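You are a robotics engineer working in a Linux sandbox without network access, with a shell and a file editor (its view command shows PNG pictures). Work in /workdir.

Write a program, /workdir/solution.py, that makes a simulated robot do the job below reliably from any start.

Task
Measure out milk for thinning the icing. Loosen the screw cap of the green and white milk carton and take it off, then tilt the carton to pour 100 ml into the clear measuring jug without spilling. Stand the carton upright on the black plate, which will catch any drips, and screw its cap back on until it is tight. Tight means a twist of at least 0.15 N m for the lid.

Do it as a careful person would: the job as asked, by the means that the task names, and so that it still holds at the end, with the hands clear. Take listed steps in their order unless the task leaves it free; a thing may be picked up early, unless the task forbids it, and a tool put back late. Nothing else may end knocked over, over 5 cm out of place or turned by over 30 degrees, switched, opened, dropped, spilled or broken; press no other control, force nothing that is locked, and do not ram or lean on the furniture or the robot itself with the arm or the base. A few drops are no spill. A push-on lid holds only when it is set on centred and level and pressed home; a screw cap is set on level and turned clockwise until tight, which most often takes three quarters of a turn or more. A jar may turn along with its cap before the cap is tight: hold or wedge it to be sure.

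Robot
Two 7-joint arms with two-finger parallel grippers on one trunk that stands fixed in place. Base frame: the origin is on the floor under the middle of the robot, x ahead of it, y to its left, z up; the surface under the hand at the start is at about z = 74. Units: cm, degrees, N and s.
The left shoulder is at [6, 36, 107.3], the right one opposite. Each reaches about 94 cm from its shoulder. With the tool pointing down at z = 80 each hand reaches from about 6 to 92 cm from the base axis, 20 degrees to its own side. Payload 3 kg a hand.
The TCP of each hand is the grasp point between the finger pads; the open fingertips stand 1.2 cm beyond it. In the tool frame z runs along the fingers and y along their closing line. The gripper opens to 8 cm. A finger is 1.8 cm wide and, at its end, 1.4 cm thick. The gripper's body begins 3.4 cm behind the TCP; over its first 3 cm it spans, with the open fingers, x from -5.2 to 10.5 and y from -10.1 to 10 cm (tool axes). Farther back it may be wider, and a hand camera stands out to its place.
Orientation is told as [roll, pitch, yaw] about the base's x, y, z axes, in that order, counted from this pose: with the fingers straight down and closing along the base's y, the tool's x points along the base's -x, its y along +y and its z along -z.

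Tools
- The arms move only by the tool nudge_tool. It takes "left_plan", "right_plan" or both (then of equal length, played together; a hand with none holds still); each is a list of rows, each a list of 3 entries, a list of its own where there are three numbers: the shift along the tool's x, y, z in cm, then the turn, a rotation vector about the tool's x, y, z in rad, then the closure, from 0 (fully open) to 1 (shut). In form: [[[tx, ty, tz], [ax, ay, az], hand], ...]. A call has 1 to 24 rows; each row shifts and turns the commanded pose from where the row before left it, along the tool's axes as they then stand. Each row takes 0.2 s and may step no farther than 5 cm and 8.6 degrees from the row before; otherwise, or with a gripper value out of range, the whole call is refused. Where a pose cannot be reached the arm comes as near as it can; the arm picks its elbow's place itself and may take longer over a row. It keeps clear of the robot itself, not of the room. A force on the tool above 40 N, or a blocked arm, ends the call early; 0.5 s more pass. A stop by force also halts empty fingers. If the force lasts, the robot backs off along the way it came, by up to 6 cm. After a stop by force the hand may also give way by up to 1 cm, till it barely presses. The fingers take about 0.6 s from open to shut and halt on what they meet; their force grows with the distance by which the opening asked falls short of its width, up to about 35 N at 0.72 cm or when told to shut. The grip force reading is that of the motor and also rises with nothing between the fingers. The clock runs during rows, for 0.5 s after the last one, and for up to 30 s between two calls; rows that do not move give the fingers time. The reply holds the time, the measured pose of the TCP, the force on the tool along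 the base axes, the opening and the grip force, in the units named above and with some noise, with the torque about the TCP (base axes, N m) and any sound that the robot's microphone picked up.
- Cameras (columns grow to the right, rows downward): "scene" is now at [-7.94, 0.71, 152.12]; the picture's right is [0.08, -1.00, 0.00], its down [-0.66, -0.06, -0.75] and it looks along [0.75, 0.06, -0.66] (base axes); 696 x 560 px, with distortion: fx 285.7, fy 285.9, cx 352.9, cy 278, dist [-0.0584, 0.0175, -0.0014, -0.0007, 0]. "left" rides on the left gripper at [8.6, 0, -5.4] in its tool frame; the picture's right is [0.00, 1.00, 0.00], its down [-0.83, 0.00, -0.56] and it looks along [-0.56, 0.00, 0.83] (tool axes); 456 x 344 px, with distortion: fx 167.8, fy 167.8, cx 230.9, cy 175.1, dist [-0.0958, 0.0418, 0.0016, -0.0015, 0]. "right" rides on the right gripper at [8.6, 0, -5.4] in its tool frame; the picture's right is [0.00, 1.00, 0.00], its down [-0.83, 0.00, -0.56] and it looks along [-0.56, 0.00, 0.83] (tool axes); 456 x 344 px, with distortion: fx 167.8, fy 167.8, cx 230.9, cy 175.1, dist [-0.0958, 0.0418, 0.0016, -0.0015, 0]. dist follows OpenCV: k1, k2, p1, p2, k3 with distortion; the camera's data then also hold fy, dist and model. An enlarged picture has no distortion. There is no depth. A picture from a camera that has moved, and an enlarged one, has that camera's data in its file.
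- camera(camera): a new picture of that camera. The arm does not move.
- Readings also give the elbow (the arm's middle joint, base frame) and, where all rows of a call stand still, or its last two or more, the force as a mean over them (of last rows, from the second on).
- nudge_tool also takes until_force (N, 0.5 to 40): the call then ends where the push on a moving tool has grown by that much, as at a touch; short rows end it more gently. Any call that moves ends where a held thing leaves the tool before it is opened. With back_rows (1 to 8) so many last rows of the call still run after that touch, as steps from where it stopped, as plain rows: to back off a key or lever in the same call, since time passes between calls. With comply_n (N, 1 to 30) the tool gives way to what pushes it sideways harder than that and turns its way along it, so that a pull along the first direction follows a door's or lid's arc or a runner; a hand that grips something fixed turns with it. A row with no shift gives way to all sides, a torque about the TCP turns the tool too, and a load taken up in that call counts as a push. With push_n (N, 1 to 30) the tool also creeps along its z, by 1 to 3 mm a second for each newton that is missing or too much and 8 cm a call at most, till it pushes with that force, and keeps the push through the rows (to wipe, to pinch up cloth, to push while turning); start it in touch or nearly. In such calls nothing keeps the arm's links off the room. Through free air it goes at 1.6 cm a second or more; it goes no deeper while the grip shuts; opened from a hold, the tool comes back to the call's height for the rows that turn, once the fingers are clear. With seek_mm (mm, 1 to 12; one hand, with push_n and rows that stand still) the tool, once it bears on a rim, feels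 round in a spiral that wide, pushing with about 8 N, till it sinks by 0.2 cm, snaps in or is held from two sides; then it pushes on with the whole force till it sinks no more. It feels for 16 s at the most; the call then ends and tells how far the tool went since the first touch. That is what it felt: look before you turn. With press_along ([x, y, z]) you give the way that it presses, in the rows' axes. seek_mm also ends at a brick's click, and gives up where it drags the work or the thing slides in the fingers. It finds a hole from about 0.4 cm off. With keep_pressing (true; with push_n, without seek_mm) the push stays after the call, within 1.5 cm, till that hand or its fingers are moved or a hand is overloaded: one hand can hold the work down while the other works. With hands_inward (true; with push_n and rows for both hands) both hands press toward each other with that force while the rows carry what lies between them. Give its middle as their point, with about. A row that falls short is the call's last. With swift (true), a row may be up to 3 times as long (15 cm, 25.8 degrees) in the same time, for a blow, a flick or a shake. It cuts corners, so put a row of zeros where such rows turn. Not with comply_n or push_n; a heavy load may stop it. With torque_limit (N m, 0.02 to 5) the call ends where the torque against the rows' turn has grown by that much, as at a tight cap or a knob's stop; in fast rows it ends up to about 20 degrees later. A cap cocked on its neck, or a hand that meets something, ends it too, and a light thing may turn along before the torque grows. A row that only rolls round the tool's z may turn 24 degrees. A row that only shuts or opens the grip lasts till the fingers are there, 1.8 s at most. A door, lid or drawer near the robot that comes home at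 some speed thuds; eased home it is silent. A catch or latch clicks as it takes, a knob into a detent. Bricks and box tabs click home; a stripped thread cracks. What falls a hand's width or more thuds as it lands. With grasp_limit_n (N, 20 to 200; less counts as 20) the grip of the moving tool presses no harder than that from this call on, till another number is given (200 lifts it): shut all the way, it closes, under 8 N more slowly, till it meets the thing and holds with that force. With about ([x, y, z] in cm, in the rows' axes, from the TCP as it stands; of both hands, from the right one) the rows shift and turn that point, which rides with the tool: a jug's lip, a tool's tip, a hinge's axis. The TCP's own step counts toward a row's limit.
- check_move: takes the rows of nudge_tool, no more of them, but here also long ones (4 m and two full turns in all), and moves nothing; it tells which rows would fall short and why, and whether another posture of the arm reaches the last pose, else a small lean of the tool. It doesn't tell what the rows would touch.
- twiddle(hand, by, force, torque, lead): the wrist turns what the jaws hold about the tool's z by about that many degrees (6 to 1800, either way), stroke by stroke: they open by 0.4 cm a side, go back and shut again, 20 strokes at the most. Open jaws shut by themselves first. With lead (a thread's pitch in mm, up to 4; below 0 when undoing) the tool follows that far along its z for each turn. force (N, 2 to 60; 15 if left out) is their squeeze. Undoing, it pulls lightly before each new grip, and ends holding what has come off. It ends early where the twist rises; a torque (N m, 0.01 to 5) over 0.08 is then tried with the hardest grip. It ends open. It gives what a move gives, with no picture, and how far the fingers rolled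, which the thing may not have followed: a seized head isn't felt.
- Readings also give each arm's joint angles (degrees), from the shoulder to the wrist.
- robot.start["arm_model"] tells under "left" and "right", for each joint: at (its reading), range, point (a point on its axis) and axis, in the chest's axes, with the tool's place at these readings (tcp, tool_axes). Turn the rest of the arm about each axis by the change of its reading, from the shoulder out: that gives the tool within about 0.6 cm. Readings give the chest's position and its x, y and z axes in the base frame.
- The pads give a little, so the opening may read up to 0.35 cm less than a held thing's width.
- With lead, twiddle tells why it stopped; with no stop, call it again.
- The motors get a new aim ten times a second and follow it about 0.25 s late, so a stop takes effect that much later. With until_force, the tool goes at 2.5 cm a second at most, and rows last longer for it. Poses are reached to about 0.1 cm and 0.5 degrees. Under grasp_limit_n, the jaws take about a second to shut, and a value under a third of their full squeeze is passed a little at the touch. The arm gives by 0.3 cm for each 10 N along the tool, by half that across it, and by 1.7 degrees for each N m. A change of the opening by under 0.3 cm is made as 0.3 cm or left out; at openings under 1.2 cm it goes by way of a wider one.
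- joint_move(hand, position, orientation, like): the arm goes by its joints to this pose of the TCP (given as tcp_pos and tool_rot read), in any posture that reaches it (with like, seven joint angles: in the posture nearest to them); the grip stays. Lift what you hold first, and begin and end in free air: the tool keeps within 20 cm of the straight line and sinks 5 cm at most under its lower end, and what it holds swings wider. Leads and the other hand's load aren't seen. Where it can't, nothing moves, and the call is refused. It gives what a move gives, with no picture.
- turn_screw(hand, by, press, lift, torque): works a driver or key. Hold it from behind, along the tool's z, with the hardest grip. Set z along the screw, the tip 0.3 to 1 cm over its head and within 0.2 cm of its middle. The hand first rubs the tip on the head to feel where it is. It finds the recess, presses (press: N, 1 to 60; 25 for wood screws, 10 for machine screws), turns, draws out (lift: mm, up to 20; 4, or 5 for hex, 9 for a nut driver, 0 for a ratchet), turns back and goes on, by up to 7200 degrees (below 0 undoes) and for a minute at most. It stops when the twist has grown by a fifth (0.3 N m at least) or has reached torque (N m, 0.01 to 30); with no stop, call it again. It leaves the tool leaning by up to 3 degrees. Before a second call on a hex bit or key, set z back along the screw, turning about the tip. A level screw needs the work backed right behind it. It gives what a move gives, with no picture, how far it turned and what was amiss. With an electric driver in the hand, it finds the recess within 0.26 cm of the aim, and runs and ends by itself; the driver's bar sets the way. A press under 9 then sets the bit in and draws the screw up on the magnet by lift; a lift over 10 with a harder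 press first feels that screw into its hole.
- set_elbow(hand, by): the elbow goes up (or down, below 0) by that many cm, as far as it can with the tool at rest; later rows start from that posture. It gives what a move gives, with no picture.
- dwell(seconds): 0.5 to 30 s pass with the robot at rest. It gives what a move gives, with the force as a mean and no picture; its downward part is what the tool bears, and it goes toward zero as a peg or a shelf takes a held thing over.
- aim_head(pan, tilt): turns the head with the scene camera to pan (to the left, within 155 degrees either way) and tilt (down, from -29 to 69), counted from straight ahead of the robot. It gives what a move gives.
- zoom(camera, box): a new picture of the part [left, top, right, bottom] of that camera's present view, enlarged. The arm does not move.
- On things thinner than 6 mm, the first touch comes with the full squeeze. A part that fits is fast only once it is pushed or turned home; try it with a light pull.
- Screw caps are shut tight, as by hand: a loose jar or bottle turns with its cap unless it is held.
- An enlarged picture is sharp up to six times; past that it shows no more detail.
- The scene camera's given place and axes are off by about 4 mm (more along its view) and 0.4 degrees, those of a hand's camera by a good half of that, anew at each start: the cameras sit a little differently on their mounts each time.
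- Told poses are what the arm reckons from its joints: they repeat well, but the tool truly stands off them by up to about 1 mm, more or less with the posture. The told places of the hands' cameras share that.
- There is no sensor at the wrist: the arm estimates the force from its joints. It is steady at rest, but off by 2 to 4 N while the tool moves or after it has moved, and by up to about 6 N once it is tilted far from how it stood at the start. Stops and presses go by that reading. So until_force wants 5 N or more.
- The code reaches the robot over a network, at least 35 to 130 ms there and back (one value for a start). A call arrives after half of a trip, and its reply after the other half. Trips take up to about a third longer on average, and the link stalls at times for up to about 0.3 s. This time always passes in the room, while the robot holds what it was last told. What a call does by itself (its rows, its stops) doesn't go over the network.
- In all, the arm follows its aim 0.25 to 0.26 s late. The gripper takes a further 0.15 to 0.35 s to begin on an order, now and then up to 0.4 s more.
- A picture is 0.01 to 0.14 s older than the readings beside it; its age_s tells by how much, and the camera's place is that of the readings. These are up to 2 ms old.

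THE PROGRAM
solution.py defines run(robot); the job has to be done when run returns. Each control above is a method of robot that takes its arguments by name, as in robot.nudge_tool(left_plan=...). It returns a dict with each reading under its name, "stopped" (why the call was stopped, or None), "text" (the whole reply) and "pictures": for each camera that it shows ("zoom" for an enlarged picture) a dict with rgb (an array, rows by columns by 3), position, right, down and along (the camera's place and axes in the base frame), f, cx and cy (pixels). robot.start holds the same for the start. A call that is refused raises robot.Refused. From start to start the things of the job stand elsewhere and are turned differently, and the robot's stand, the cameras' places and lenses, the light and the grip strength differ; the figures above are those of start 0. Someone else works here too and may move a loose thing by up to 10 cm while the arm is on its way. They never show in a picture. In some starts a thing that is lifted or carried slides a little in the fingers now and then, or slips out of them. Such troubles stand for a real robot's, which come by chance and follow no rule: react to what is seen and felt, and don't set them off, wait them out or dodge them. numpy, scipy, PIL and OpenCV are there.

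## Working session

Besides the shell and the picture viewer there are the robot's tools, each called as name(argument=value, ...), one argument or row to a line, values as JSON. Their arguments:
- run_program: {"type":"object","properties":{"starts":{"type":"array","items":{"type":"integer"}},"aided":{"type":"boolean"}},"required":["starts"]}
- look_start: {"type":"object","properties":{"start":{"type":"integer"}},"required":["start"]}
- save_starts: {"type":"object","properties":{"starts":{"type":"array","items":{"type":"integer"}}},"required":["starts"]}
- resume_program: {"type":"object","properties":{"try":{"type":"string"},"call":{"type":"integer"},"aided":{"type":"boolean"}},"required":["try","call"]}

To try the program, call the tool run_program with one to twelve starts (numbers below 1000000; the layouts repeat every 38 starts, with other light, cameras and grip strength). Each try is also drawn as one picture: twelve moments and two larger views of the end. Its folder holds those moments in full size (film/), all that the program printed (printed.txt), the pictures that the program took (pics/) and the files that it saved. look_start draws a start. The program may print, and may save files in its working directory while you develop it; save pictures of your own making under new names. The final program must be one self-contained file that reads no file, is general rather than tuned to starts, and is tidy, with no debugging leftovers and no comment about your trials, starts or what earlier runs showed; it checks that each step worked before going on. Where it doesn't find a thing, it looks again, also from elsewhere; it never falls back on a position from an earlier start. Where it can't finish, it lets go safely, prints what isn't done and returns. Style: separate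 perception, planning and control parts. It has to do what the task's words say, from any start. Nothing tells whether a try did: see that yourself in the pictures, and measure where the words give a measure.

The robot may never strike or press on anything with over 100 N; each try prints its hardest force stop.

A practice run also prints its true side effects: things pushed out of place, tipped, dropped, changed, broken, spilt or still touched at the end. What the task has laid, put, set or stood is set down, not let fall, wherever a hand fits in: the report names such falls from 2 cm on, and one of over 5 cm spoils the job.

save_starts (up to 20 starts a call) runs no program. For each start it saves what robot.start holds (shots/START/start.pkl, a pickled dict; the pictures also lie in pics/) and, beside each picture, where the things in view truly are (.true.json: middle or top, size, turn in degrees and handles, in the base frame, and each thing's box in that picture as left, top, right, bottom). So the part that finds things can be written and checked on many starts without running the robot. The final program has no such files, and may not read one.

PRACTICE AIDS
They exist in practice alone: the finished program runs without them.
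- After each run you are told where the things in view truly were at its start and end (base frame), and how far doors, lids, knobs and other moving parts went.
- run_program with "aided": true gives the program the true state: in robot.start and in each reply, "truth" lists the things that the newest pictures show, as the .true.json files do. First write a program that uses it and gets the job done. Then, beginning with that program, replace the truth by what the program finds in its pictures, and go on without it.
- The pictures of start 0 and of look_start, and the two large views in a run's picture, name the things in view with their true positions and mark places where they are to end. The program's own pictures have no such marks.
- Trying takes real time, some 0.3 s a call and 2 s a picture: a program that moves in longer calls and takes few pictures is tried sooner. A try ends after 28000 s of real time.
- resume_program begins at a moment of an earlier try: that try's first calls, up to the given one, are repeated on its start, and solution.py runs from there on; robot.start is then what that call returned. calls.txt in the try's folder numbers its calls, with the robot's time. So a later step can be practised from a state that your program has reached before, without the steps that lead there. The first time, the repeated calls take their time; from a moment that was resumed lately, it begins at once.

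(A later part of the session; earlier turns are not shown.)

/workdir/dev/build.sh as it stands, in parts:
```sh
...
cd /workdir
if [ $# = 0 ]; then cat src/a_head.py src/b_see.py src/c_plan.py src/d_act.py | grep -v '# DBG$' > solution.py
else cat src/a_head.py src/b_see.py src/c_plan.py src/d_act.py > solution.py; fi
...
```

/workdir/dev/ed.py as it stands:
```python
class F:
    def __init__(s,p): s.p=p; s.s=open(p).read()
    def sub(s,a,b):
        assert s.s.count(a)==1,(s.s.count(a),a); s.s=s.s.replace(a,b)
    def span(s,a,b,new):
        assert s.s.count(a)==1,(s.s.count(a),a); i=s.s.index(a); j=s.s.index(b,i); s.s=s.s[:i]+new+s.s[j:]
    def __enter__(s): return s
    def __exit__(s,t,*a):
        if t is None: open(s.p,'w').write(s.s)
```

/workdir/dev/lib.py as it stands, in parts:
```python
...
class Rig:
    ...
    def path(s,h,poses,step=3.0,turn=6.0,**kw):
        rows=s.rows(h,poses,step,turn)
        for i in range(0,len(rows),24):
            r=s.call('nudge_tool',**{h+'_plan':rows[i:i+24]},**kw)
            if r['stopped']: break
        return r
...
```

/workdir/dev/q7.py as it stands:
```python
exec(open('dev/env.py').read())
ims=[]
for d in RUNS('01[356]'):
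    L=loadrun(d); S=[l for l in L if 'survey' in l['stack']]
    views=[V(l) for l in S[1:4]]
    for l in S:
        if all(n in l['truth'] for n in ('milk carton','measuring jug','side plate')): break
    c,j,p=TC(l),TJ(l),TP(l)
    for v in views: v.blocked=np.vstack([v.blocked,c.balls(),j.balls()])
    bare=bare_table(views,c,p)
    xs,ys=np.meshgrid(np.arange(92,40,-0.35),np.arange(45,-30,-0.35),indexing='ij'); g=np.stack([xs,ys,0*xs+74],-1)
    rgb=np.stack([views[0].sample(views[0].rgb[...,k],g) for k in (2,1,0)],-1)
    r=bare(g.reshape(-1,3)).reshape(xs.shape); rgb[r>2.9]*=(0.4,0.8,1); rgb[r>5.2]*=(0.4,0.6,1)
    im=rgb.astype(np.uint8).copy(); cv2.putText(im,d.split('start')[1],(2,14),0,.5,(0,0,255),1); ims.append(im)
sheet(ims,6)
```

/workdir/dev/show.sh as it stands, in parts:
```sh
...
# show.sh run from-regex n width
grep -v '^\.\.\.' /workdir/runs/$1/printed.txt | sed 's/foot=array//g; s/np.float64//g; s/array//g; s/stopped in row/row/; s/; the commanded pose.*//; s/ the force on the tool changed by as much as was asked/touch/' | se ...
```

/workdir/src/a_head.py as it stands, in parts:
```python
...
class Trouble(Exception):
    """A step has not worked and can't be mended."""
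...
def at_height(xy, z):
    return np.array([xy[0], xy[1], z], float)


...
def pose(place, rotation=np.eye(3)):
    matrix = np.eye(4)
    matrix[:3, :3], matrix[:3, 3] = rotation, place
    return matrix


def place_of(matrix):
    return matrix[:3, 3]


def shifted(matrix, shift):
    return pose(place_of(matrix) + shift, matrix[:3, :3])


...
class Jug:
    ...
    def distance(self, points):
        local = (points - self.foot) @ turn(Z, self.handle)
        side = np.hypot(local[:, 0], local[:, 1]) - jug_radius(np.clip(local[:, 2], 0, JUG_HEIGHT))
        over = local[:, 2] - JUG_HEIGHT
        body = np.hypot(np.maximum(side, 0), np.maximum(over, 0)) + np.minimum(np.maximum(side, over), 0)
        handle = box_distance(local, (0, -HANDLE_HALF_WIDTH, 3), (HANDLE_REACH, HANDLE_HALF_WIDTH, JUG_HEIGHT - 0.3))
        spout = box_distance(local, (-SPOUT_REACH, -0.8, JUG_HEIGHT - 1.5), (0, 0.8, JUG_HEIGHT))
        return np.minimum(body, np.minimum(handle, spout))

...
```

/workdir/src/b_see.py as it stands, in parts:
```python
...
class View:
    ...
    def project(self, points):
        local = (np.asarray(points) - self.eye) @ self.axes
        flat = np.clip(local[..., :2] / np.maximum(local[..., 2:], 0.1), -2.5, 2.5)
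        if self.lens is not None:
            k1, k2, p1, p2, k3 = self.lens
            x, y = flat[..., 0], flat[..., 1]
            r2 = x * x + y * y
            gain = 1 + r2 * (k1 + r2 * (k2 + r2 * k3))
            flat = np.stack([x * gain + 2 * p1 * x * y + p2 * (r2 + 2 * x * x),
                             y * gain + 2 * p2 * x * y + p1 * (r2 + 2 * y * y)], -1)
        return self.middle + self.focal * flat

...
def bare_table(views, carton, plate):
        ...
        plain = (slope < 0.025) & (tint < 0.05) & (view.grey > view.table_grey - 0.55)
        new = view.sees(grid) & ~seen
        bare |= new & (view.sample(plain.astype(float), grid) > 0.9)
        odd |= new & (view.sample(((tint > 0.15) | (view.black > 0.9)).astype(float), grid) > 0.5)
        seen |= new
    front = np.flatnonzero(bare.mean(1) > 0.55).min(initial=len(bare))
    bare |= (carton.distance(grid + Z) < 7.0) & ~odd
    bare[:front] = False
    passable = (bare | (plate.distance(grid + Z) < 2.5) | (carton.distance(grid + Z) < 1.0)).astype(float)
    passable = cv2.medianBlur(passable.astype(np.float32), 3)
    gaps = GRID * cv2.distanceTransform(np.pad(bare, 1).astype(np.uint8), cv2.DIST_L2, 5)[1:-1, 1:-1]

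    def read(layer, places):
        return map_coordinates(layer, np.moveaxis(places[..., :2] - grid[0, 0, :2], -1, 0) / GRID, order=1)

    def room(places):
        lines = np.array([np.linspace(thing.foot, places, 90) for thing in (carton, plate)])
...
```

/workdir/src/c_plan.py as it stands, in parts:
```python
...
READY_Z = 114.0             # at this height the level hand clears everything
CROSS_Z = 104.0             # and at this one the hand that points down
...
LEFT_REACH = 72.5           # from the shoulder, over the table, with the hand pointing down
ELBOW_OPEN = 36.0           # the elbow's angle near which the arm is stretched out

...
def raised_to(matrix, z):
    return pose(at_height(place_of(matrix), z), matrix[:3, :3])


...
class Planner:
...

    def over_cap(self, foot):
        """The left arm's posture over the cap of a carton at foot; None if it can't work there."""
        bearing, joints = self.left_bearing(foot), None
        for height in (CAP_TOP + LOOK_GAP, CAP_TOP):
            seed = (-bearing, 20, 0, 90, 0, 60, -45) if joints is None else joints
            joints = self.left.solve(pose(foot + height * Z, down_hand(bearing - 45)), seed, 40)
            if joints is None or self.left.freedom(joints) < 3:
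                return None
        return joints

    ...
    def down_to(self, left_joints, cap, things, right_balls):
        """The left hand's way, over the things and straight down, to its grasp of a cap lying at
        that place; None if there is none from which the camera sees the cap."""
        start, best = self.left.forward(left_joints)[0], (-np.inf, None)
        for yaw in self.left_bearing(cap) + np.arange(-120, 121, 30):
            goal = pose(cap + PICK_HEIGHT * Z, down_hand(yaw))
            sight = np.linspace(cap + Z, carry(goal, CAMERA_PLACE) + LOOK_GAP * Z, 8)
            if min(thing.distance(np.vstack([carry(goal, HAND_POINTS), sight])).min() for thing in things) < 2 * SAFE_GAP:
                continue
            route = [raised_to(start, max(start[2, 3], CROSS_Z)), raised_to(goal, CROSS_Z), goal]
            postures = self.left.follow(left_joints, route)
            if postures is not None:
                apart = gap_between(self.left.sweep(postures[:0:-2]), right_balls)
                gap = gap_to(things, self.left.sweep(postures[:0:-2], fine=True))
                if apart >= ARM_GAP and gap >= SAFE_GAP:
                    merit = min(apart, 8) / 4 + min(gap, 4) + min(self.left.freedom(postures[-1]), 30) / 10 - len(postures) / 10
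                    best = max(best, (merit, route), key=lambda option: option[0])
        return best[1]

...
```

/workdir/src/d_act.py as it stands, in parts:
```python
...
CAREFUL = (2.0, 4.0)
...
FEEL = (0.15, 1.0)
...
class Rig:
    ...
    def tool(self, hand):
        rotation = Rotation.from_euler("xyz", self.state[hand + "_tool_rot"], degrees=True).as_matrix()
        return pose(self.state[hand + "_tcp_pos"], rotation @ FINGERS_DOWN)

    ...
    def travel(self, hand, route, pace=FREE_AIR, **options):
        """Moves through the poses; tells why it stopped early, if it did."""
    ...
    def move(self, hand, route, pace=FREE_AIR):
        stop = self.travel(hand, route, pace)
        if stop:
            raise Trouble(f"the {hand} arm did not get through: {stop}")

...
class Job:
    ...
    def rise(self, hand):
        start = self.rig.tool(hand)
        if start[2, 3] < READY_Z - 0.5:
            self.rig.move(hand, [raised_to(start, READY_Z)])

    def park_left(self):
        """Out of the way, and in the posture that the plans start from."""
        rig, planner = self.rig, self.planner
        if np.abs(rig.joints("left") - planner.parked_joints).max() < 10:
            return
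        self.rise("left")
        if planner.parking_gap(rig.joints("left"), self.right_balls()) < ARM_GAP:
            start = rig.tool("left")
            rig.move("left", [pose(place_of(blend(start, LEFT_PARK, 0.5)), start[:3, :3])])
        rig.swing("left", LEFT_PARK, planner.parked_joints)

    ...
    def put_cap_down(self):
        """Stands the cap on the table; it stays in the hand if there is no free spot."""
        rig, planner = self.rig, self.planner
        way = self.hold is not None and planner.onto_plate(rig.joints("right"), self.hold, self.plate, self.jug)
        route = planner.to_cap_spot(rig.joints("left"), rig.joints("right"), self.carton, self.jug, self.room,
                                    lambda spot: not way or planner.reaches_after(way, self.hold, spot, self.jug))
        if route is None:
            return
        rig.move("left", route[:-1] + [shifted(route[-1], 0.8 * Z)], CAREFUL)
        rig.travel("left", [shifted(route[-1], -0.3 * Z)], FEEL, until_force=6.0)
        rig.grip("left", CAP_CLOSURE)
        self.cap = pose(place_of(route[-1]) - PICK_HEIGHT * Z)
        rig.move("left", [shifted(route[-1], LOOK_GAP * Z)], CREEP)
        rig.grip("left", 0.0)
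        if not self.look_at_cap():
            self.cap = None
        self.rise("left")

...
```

View /workdir/tmp/m1.png

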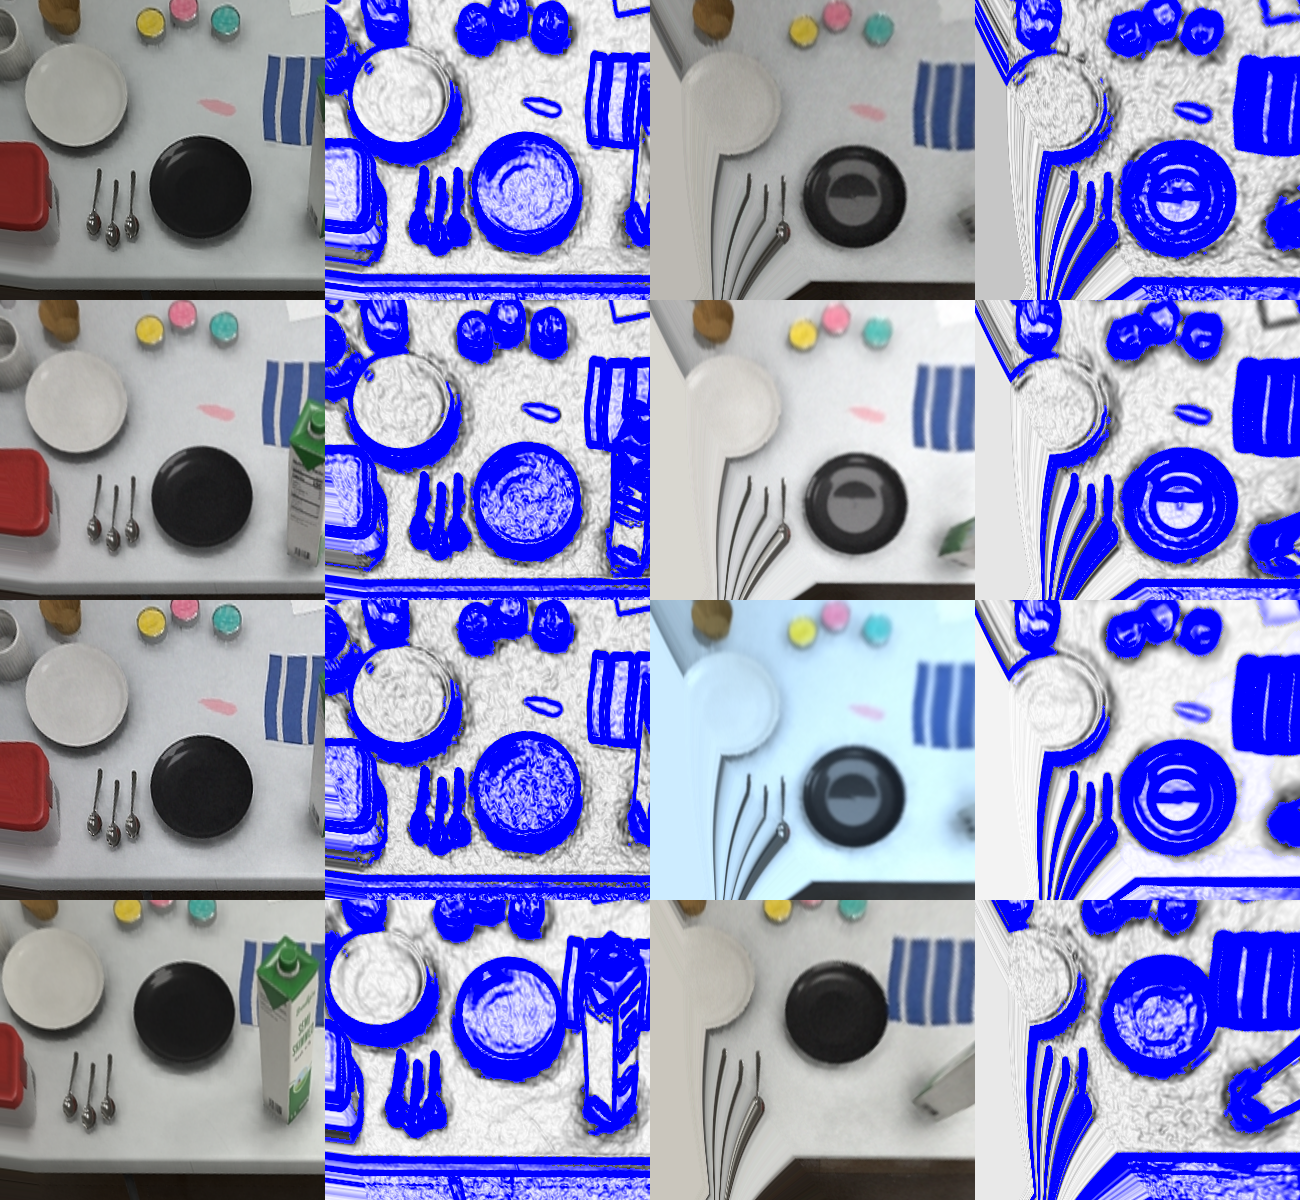

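```bash
cd /workdir; python3 - <<'E'
import sys; sys.path.insert(0,'dev')
from ed import F
with F('src/a_head.py') as f:
    f.s=f.s.replace("local[:, ","local[..., ")
with F('src/c_plan.py') as f:
    f.sub('''    def over_cap(self, foot):''','''    def across(self, start, goal):
        """The left hand's way to a pose over the things: high as far as the arm reaches there, then slanting."""
        if start[2, 3] < goal[2, 3] + 5:
            return [raised_to(start, goal[2, 3]), goal]
        out = (place_of(goal) - self.left.shoulder)[:2]
        turning = self.left.shoulder[:2] + out * min(1.0, HIGH_REACH / np.linalg.norm(out))
        return [pose(at_height(turning, start[2, 3]), goal[:3, :3]), goal]

    def over_cap(self, foot):''')
    f.sub("route = [raised_to(start, max(start[2, 3], CROSS_Z)), raised_to(goal, CROSS_Z), goal]","route = [*self.across(start, raised_to(goal, CROSS_Z)), goal]")
    f.sub("ELBOW_OPEN = 36.0 ","HIGH_REACH = 62.0           # the same at the height where it parks\nELBOW_OPEN = 36.0 ")
with F('src/d_act.py') as f:
    f.sub("""                start = rig.tool("left")
                rig.move("left", [raised_to(start, max(start[2, 3], goal[2, 3])), goal])
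""","""                rig.move("left", self.planner.across(rig.tool("left"), goal))
""")
    f.sub("""        if start[2, 3] < READY_Z - 0.5:
            self.rig.move(hand, [raised_to(start, READY_Z)])
""","""        if start[2, 3] < READY_Z - 0.5:
            stop = self.rig.travel(hand, [raised_to(start, READY_Z)])
            if self.rig.tool(hand)[2, 3] < CROSS_Z:
                raise Trouble(f"the {hand} hand did not get clear: {stop}")
""")
    f.sub("""        rig.travel("left", [shifted(route[-1], -0.3 * Z)], FEEL, until_force=6.0)
""","""        rig.travel("left", [shifted(route[-1], -0.3 * Z)], FEEL, until_force=6.0)
        if rig.tool("left")[2, 3] > route[-1][2, 3] + 0.45:       # that isn't the table
            return rig.move("left", [route[-2]], CAREFUL)
""")
    f.sub("it stays in the hand if there is no free spot.","it stays in the hand if no free spot is found.")
E
python3 dev/q7.py
```

```text
(no output)
```

View /workdir/tmp/m1.png

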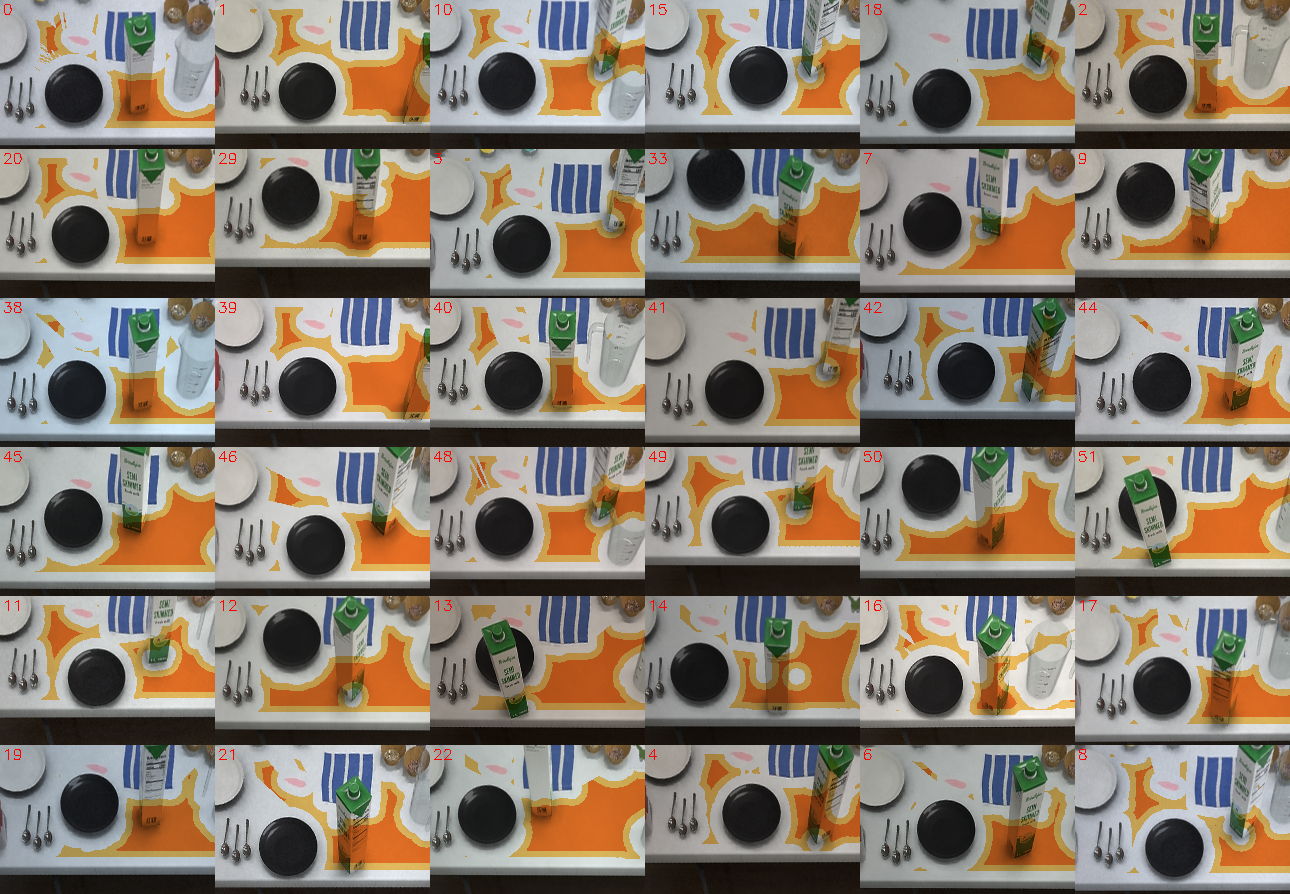

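```bash
cd /workdir; sed -i 's/(plate.distance(grid + Z) < 2.5)/(plate.distance(grid + Z) < 4.5)/' src/b_see.py; python3 dev/q7.py; for s in 11 14; do echo == $s; grep -v '^\.\.\.' runs/016_start$s/printed.txt | sed 's/foot=array//g; s/np.float64//g; s/array//g' | grep -v '^    nudge_tool.* $' | grep -v 'check_hold\|joint_move\| read \|touch\|changed by as\|look_at_carton\|fit_face\|held_cap' | cut -c1-170; done
```

```text
== 11
       . find_jug Jug(([ 76., -32.,  74.]), handle=0.0) [0.76 0.49]
   6.0 survey Carton(([73.19, -9.52, 74.  ]), yaw=6.170228722104667) Jug(([ 76.31, -32.04,  74.  ]), handle=98.0) Plate(([62.78, 11.67, 74.  ])) TRUE milk [73.4, -9.5] y9
  29.8 close_in Carton(([73.34, -9.54, 74.  ]), yaw=(7.241000270673446)) h8.5 -> True 6.84 TRUE milk [73.4, -9.5] y97 t0 z[74.0, 97.3]
  29.8 pour_with_gauge side -1 heading -90 detour 0.0
  41.4 set_down Carton(([63.5, -7.5, 74. ]), yaw=(-13.638549189126842)) TRUE milk [63.7, -7.5] y76 t0 z[74.0, 97.3]
  48.5 shift_carton 
  48.5 pour_with_gauge side -1 heading -90 detour 0.0
  66.5 close_in Carton(([63.65, -7.59, 74.  ]), yaw=(-13.925895900630195)) h8.5 -> True 6.84 TRUE milk [63.7, -7.6] y76 t0 z[74.0, 97.3]
  77.1 find_neck Carton(([63.57, -7.6 , 74.  ]), yaw=(-13.925895900630195)) TRUE milk [63.7, -7.6] y76 t0 z[74.0, 97.3]; lid [63.7, -7.6] y76 t0 z[96.5, 97.6]
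       . neck_shown 0.3 [1.09 0.49]
    twiddle 111.7 left [63.67, -7.58, 98.61] q [ 30  36  10  79  -6  65 103] F [-0.4, 1.3, -0.4] M [0.01, -0.2, 0.06] o 2.61 ['fingers rolled: -371.0', 'strokes: 4', 'sto
 119.1 unscrew None None [1.09 0.49] TRUE lid [63.7, -7.5] y-34 t1 z[102.3, 103.5]
 136.9 look_at_cap True (([56.91, 30.94, 74.55]), ([0., 0., 1.])) [0.03] TRUE lid [57.0, 30.9] y-101 t0 z[74.0, 75.1]
 139.9 put_cap_down None (([56.91, 30.94, 74.55]), ([0., 0., 1.])) [0.03] TRUE lid [57.0, 30.9] y-101 t0 z[74.0, 75.1]
       . find_jug Jug(([ 75.31, -33.04,  74.  ]), handle=0.0) [0.74 0.55]
 142.9 look_at_jug Jug(([ 76.31, -32.04,  74.  ]), handle=98.0) same True [0.74 0.55] TRUE meas [76.3, -30.7] y97 t0 z[74.0, 88.5]
 142.9 pour_with_gauge side -1 heading -90 detour 0.0
       . find_jug None [0.41 0.35]
 168.5 __init__ gauge contrast 0.54 shift [ 0.17 -0.    0.1 ]
 283.1 meter_out 99.8 ml at 85.1
 296.8 look_at_plate Plate(([62.78, 11.67, 74.  ])) same True TRUE side [63.2, 11.4] y7 t0 z[74.0, 76.0]
 310.0 look_at_plate Plate(([62.21, 13.11, 74.  ])) same False TRUE side [63.2, 11.4] y7 t0 z[74.0, 76.0]
 315.6 look_at_plate Plate(([62.23, 13.12, 74.  ])) same False TRUE side [63.2, 11.4] y7 t0 z[74.0, 76.0]
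 323.7 set_down Carton(([62.73, 11.75, 74.6 ]), yaw=-3.6999969539835558) TRUE milk [62.8, 11.7] y86 t0 z[74.6, 97.9]
 330.9 let_go 
 340.1 look_at_cap True (([56.94, 30.97, 74.55]), ([0., 0., 1.])) [0.03] TRUE lid [57.0, 30.9] y-101 t0 z[74.0, 75.1]
       . cap_in_hand (([ 0.02, -0.06,  0.83]), (2.5856920376160404)) [0.04]
 350.7 pick_cap None None [0.04] TRUE lid [57.1, 31.0] y-101 t0 z[102.6, 103.8]
 372.7 close_in Carton(([62.8 , 11.64, 74.6 ]), yaw=(-3.8288647703375034)) h8.5 -> True 6.84 TRUE milk [62.8, 11.7] y86 t0 z[74.6, 97.9]
 376.1 look_at_plate Plate(([62.23, 13.12, 74.  ])) same True TRUE side [63.2, 11.4] y7 t0 z[74.0, 76.0]
 383.7 look_at_plate Plate(([62.23, 13.12, 74.  ])) same True TRUE side [63.2, 11.4] y6 t0 z[74.0, 76.0]
 389.1 set_down Carton(([62.23, 13.12, 74.6 ]), yaw=(-2.863715849639391)) TRUE milk [62.3, 13.1] y87 t0 z[74.6, 97.9]
 396.6 close_in Carton(([62.12, 13.01, 74.6 ]), yaw=(-2.863715849639391)) h8.5 -> True 6.84 TRUE milk [62.3, 13.0] y87 t0 z[74.6, 97.9]
 404.0 find_neck Carton(([62.23, 13.06, 74.6 ]), yaw=(-2.863715849639391)) TRUE milk [62.3, 13.0] y87 t0 z[74.6, 97.9]; lid [62.1, 13.0] y-38 t0 z[102.8, 104.0]
       . cap_in_hand (([0.01, 0.01, 0.82]), (2.778438118547057)) [0.04]
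    twiddle 438.3 left [62.27, 13.02, 98.57] q [   6   16   17  111   -6   54 -118] F [-0.84, 2.48, 1.43] M [-0.41, -0.05, 0.16] o 4.14 ['fingers rolled: 353.0', 'strokes
 438.3 screw_on the twist at the wrist rose to the torque asked for None [0.04] TRUE lid [62.3, 13.0] y-37 t0 z[97.2, 98.3]
       . neck_shown 0.29 [0.04]
 442.6 recap True TRUE milk [62.3, 13.0] y87 t0 z[74.6, 97.9]; lid [62.3, 13.0] y-37 t0 z[97.2, 98.3]
 465.3 look_at_plate Plate(([63.07, 11.88, 74.  ])) same False TRUE side [63.2, 11.4] y6 t0 z[74.0, 76.0]
 465.3 stands_on_plate True
DONE
END [] 100 ml at 85.1 465.3
== 14
       . find_jug Jug(([ 61., -35.,  74.]), handle=0.0) [0.73 0.43]
   5.8 survey Carton(([54.7 , -1.37, 74.  ]), yaw=-3.257241899427326) Jug(([ 60.95, -35.03,  74.  ]), handle=-146.0) Plate(([62.99, 24.46, 74.  ])) TRUE milk [54.1, -2.2]
   9.8 pour_with_gauge side 1 heading -12 detour 0.0
  30.4 close_in Carton(([53.95, -2.1 , 74.  ]), yaw=(-4.529371194315047)) h8.5 -> True 6.84 TRUE milk [54.1, -2.2] y-5 t0 z[74.0, 97.3]
  39.6 find_neck Carton(([54.17, -2.21, 74.  ]), yaw=(-4.529371194315047)) TRUE milk [54.1, -2.2] y-5 t0 z[74.0, 97.3]; lid [54.1, -2.2] y-5 t0 z[96.5, 97.6]
       . neck_shown 0.33 [1.03 0.43]
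    twiddle 74.1 left [54.1, -2.26, 98.56] q [ 21  17  19 110  -7  54  95] F [-0.3, 0.4, -1.6] M [-0.06, -0.13, -0.04] o 2.59 ['fingers rolled: -361.0', 'strokes: 4', 'st
  81.3 unscrew None None [1.03 0.43] TRUE lid [54.1, -2.3] y-117 t0 z[102.4, 103.5]
 101.2 look_at_cap True (([70.15,  7.96, 74.55]), ([0., 0., 1.])) [0.03] TRUE lid [70.0, 8.0] y161 t0 z[74.0, 75.1]
 104.2 put_cap_down None (([70.15,  7.96, 74.55]), ([0., 0., 1.])) [0.03] TRUE lid [70.0, 8.0] y161 t0 z[74.0, 75.1]
       . find_jug None [0.03 0.  ]
       . find_jug Jug(([ 60.95, -35.03,  74.  ]), handle=0.0) [0.96 0.29]
 112.5 look_at_jug Jug(([ 60.95, -35.03,  74.  ]), handle=-146.0) same True [0.96 0.29] TRUE meas [59.5, -35.9] y-144 t0 z[74.0, 88.5]
 112.5 pour_with_gauge side 1 heading -12 detour 0.0
       . find_jug None [0.18 0.18]
 134.2 __init__ gauge contrast 0.54 shift [-0.12 -0.04  0.17]
 241.7 meter_out 98.3 ml at 83.2
 254.2 look_at_plate Plate(([62.99, 24.46, 74.  ])) same True TRUE side [63.2, 24.4] y85 t0 z[74.0, 76.0]
 265.6 look_at_plate Plate(([62.99, 24.46, 74.  ])) same True TRUE side [63.2, 24.4] y85 t0 z[74.0, 76.0]
 271.8 set_down Carton(([62.99, 24.46, 74.6 ]), yaw=(2.7001223045298204)) TRUE milk [63.3, 24.5] y2 t0 z[74.6, 97.9]
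 279.4 close_in Carton(([63.49, 24.52, 74.6 ]), yaw=(2.7001223045298204)) h8.5 -> True 6.88 TRUE milk [63.3, 24.5] y2 t0 z[74.6, 97.9]
 284.4 look_at_cap True (([70.04,  7.95, 74.55]), ([0., 0., 1.])) [0.03] TRUE lid [70.0, 8.0] y161 t0 z[74.0, 75.1]
       . cap_in_hand (([-0.02, -0.02,  0.72]), (2.7663957688051664)) [0.04]
 297.8 pick_cap None None [0.04] TRUE lid [70.2, 7.9] y109 t0 z[102.7, 103.8]
 304.5 find_neck Carton(([63.34, 24.4 , 74.6 ]), yaw=(2.7001223045298204)) TRUE milk [63.3, 24.5] y2 t0 z[74.6, 97.9]; lid [63.5, 24.6] y163 t0 z[102.9, 104.0]
       . cap_in_hand (([-0.04, -0.03,  0.71]), (2.272683361167167)) [0.03]
    twiddle 341.9 left [63.13, 24.47, 99.27] q [ -19   13   32  117   -9   53 -150] F [-0.76, -0.07, -2.2] M [-0.11, -0.12, 0.19] o 4.14 ['fingers rolled: 540.0', 'stroke
    twiddle 381.5 left [63.2, 24.44, 99.24] q [ -12   12   25  117   -8   53 -151] F [-0.33, 0.02, -1.34] M [-0.14, -0.06, 0.07] o 4.14 ['fingers rolled: 540.0', 'strokes
 381.5 screw_on None None [0.03] TRUE lid [63.9, 24.7] y141 t45 z[96.4, 99.9]
       . neck_shown 0.0 [0.03]
    twiddle 399.6 left [63.21, 24.33, 98.99] q [ 11  11   1 117  -1  52  95] F [0.2, -1.3, -1.6] M [0.06, 0.05, 0.02] o 2.66 ['fingers rolled: -250.0', 'strokes: 2', 'sto
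 406.9 unscrew None None [0.03] TRUE lid [62.8, 24.7] y-84 t45 z[102.3, 105.8]
 406.9 recap False TRUE milk [63.3, 24.5] y2 t0 z[74.6, 97.9]; lid [62.8, 24.7] y-84 t45 z[102.3, 105.8]
 413.9 find_neck Carton(([63.34, 24.39, 74.6 ]), yaw=(2.7001223045298204)) TRUE milk [63.3, 24.5] y2 t0 z[74.6, 97.9]; lid [62.7, 24.3] y-44 t45 z[102.3, 105.8]
       . cap_in_hand (([ 0.46, -0.02,  0.21]), (-44.00246350792142)) [0.03]
 431.0 look_at_cap True (([70.46,  8.12, 74.55]), ([0., 0., 1.])) [0.03] TRUE lid [70.4, 8.2] y-42 t0 z[74.0, 75.1]
 434.0 put_cap_down None (([70.46,  8.12, 74.55]), ([0., 0., 1.])) [0.03] TRUE lid [70.4, 8.2] y-42 t0 z[74.0, 75.1]
 434.0 recap False TRUE milk [63.3, 24.5] y2 t0 z[74.6, 97.9]; lid [70.4, 8.2] y-42 t0 z[74.0, 75.1]
 436.9 look_at_cap True (([70.43,  8.11, 74.55]), ([0., 0., 1.])) [0.03] TRUE lid [70.4, 8.2] y-42 t0 z[74.0, 75.1]
       . cap_in_hand (([ 0.09, -0.01,  0.74]), (3.5349291070286886)) [0.05]
 450.6 pick_cap None None [0.05] TRUE lid [70.5, 8.2] y-93 t0 z[102.7, 103.8]
 457.1 find_neck Carton(([63.33, 24.4 , 74.6 ]), yaw=(2.7001223045298204)) TRUE milk [63.3, 24.5] y2 t0 z[74.6, 97.9]; lid [63.3, 24.4] y-40 t0 z[102.8, 103.9]
       . cap_in_hand (([ 0.01, -0.  ,  0.77]), (2.5350992159148427)) [0.03]
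    twiddle 499.1 left [63.33, 24.4, 98.55] q [  0  12  12 117  -4  52  44] F [-1.23, -0.01, -2.78] M [0.01, -0.18, 0.13] o 4.1 ['fingers rolled: 269.0', 'strokes: 5', 's
 499.1 screw_on the twist at the wrist rose to the torque asked for None [0.03] TRUE lid [63.3, 24.4] y50 t0 z[97.2, 98.3]
       . neck_shown 0.39 [0.03]
 503.1 recap True TRUE milk [63.3, 24.5] y2 t0 z[74.6, 97.9]; lid [63.3, 24.5] y50 t0 z[97.2, 98.3]
 514.8 look_at_plate Plate(([62.99, 24.46, 74.  ])) same True TRUE side [63.2, 24.4] y84 t0 z[74.0, 76.0]
 514.8 stands_on_plate True
DONE
END [] 98 ml at 83.2 514.8
```

View /workdir/tmp/m1.png

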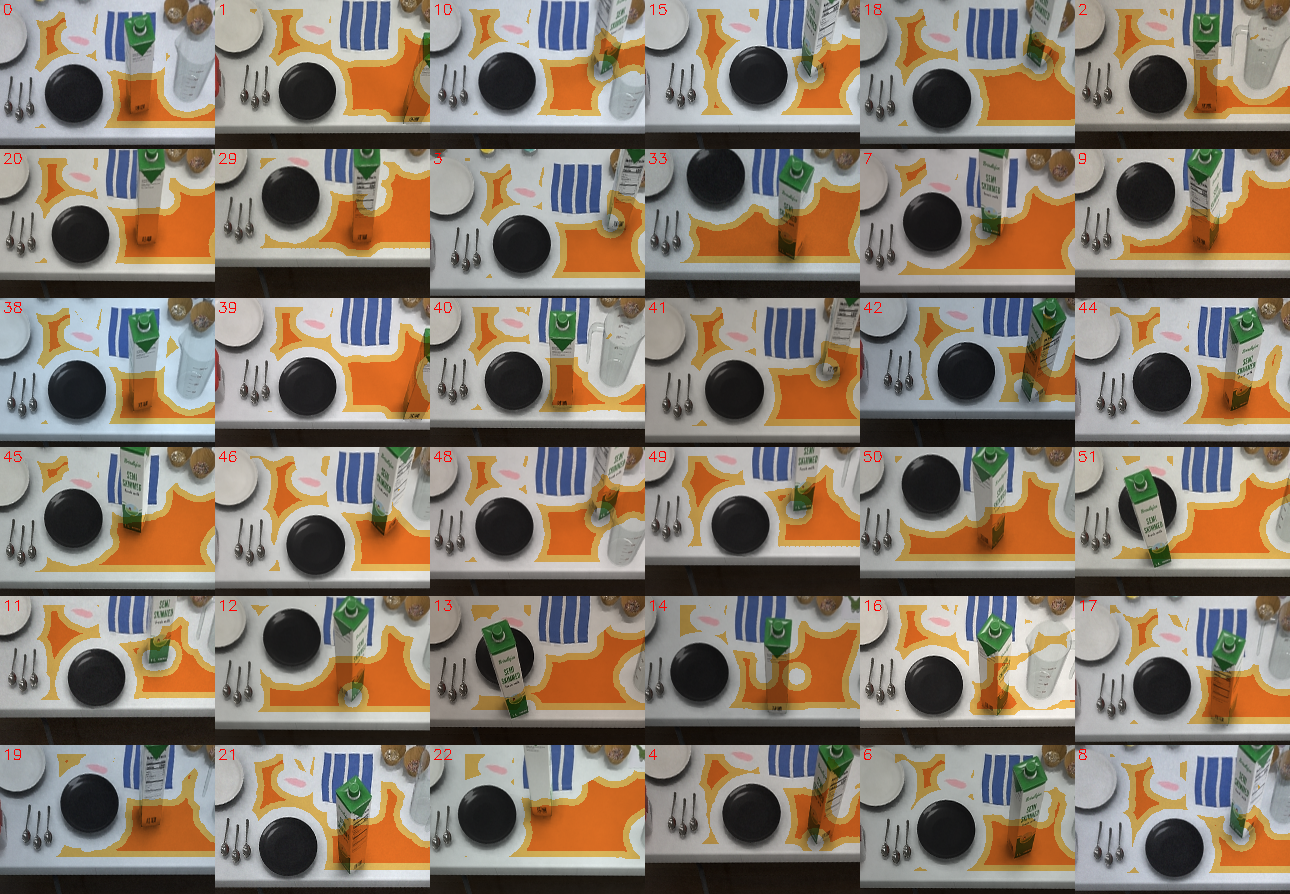

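```bash
cd /workdir; ls; ls dev src runs | head -120; wc -l src/*; cat dev/build.sh
```

```text
__pycache__
dev
pics
runs
shots
solution.py
src
start0
tmp
dev:
build.sh
c1.py
c2.py
dbg.py
e1.py
e2.py
e3.py
e4.py
e5.py
e6.py
e7.py
e8.py
ed.py
env.py
f1.py
f2.py
f3.py
g1.py
g2.py
g3.py
g4.py
g5.py
g6.py
g7.py
g8.py
j1.py
k1.py
k2.py
k3.py
kin.py
lg.py
lib.py
mont.py
p1.py
p2.py
p3.py
p4.py
plot.py
q1.py
q2.py
q3.py
q4.py
q5.py
q6.py
q7.py
show.sh
stubs.py
surv.py
t1.py
t10.py
t11.py
t12.py
t13.py
t2.py
t3.py
t4.py
t5.py
t6.py
t7.py
t8.py
t9.py
vis.py

runs:
003_start0
004_start0
005_start0
006_start0
007_start0
008_start0
009_start0
010_start0
011_start0
012_start5
013_start0
013_start1
013_start10
013_start15
013_start18
013_start2
013_start20
013_start29
013_start3
013_start33
013_start7
013_start9
014_start5
014_start9
015_start38
015_start39
015_start40
015_start41
015_start42
015_start44
015_start45
015_start46
015_start48
015_start49
015_start50
015_start51
016_start11
016_start12
016_start13
016_start14
016_start16
016_start17
016_start19
016_start21
016_start22
016_start4
016_start6
016_start8

src:
a_head.py
b_see.py
c_plan.py
d_act.py
  195 src/a_head.py
  501 src/b_see.py
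  519 src/c_plan.py
  757 src/d_act.py
 1972 total
#!/bin/bash
# build.sh [extra dev files...]; with no argument the clean program
cd /workdir
if [ $# = 0 ]; then cat src/a_head.py src/b_see.py src/c_plan.py src/d_act.py | grep -v '# DBG$' > solution.py
else cat src/a_head.py src/b_see.py src/c_plan.py src/d_act.py > solution.py; fi
for f in "$@"; do cat dev/$f.py >> solution.py; done
python3 -m py_compile solution.py && wc -l solution.py
```

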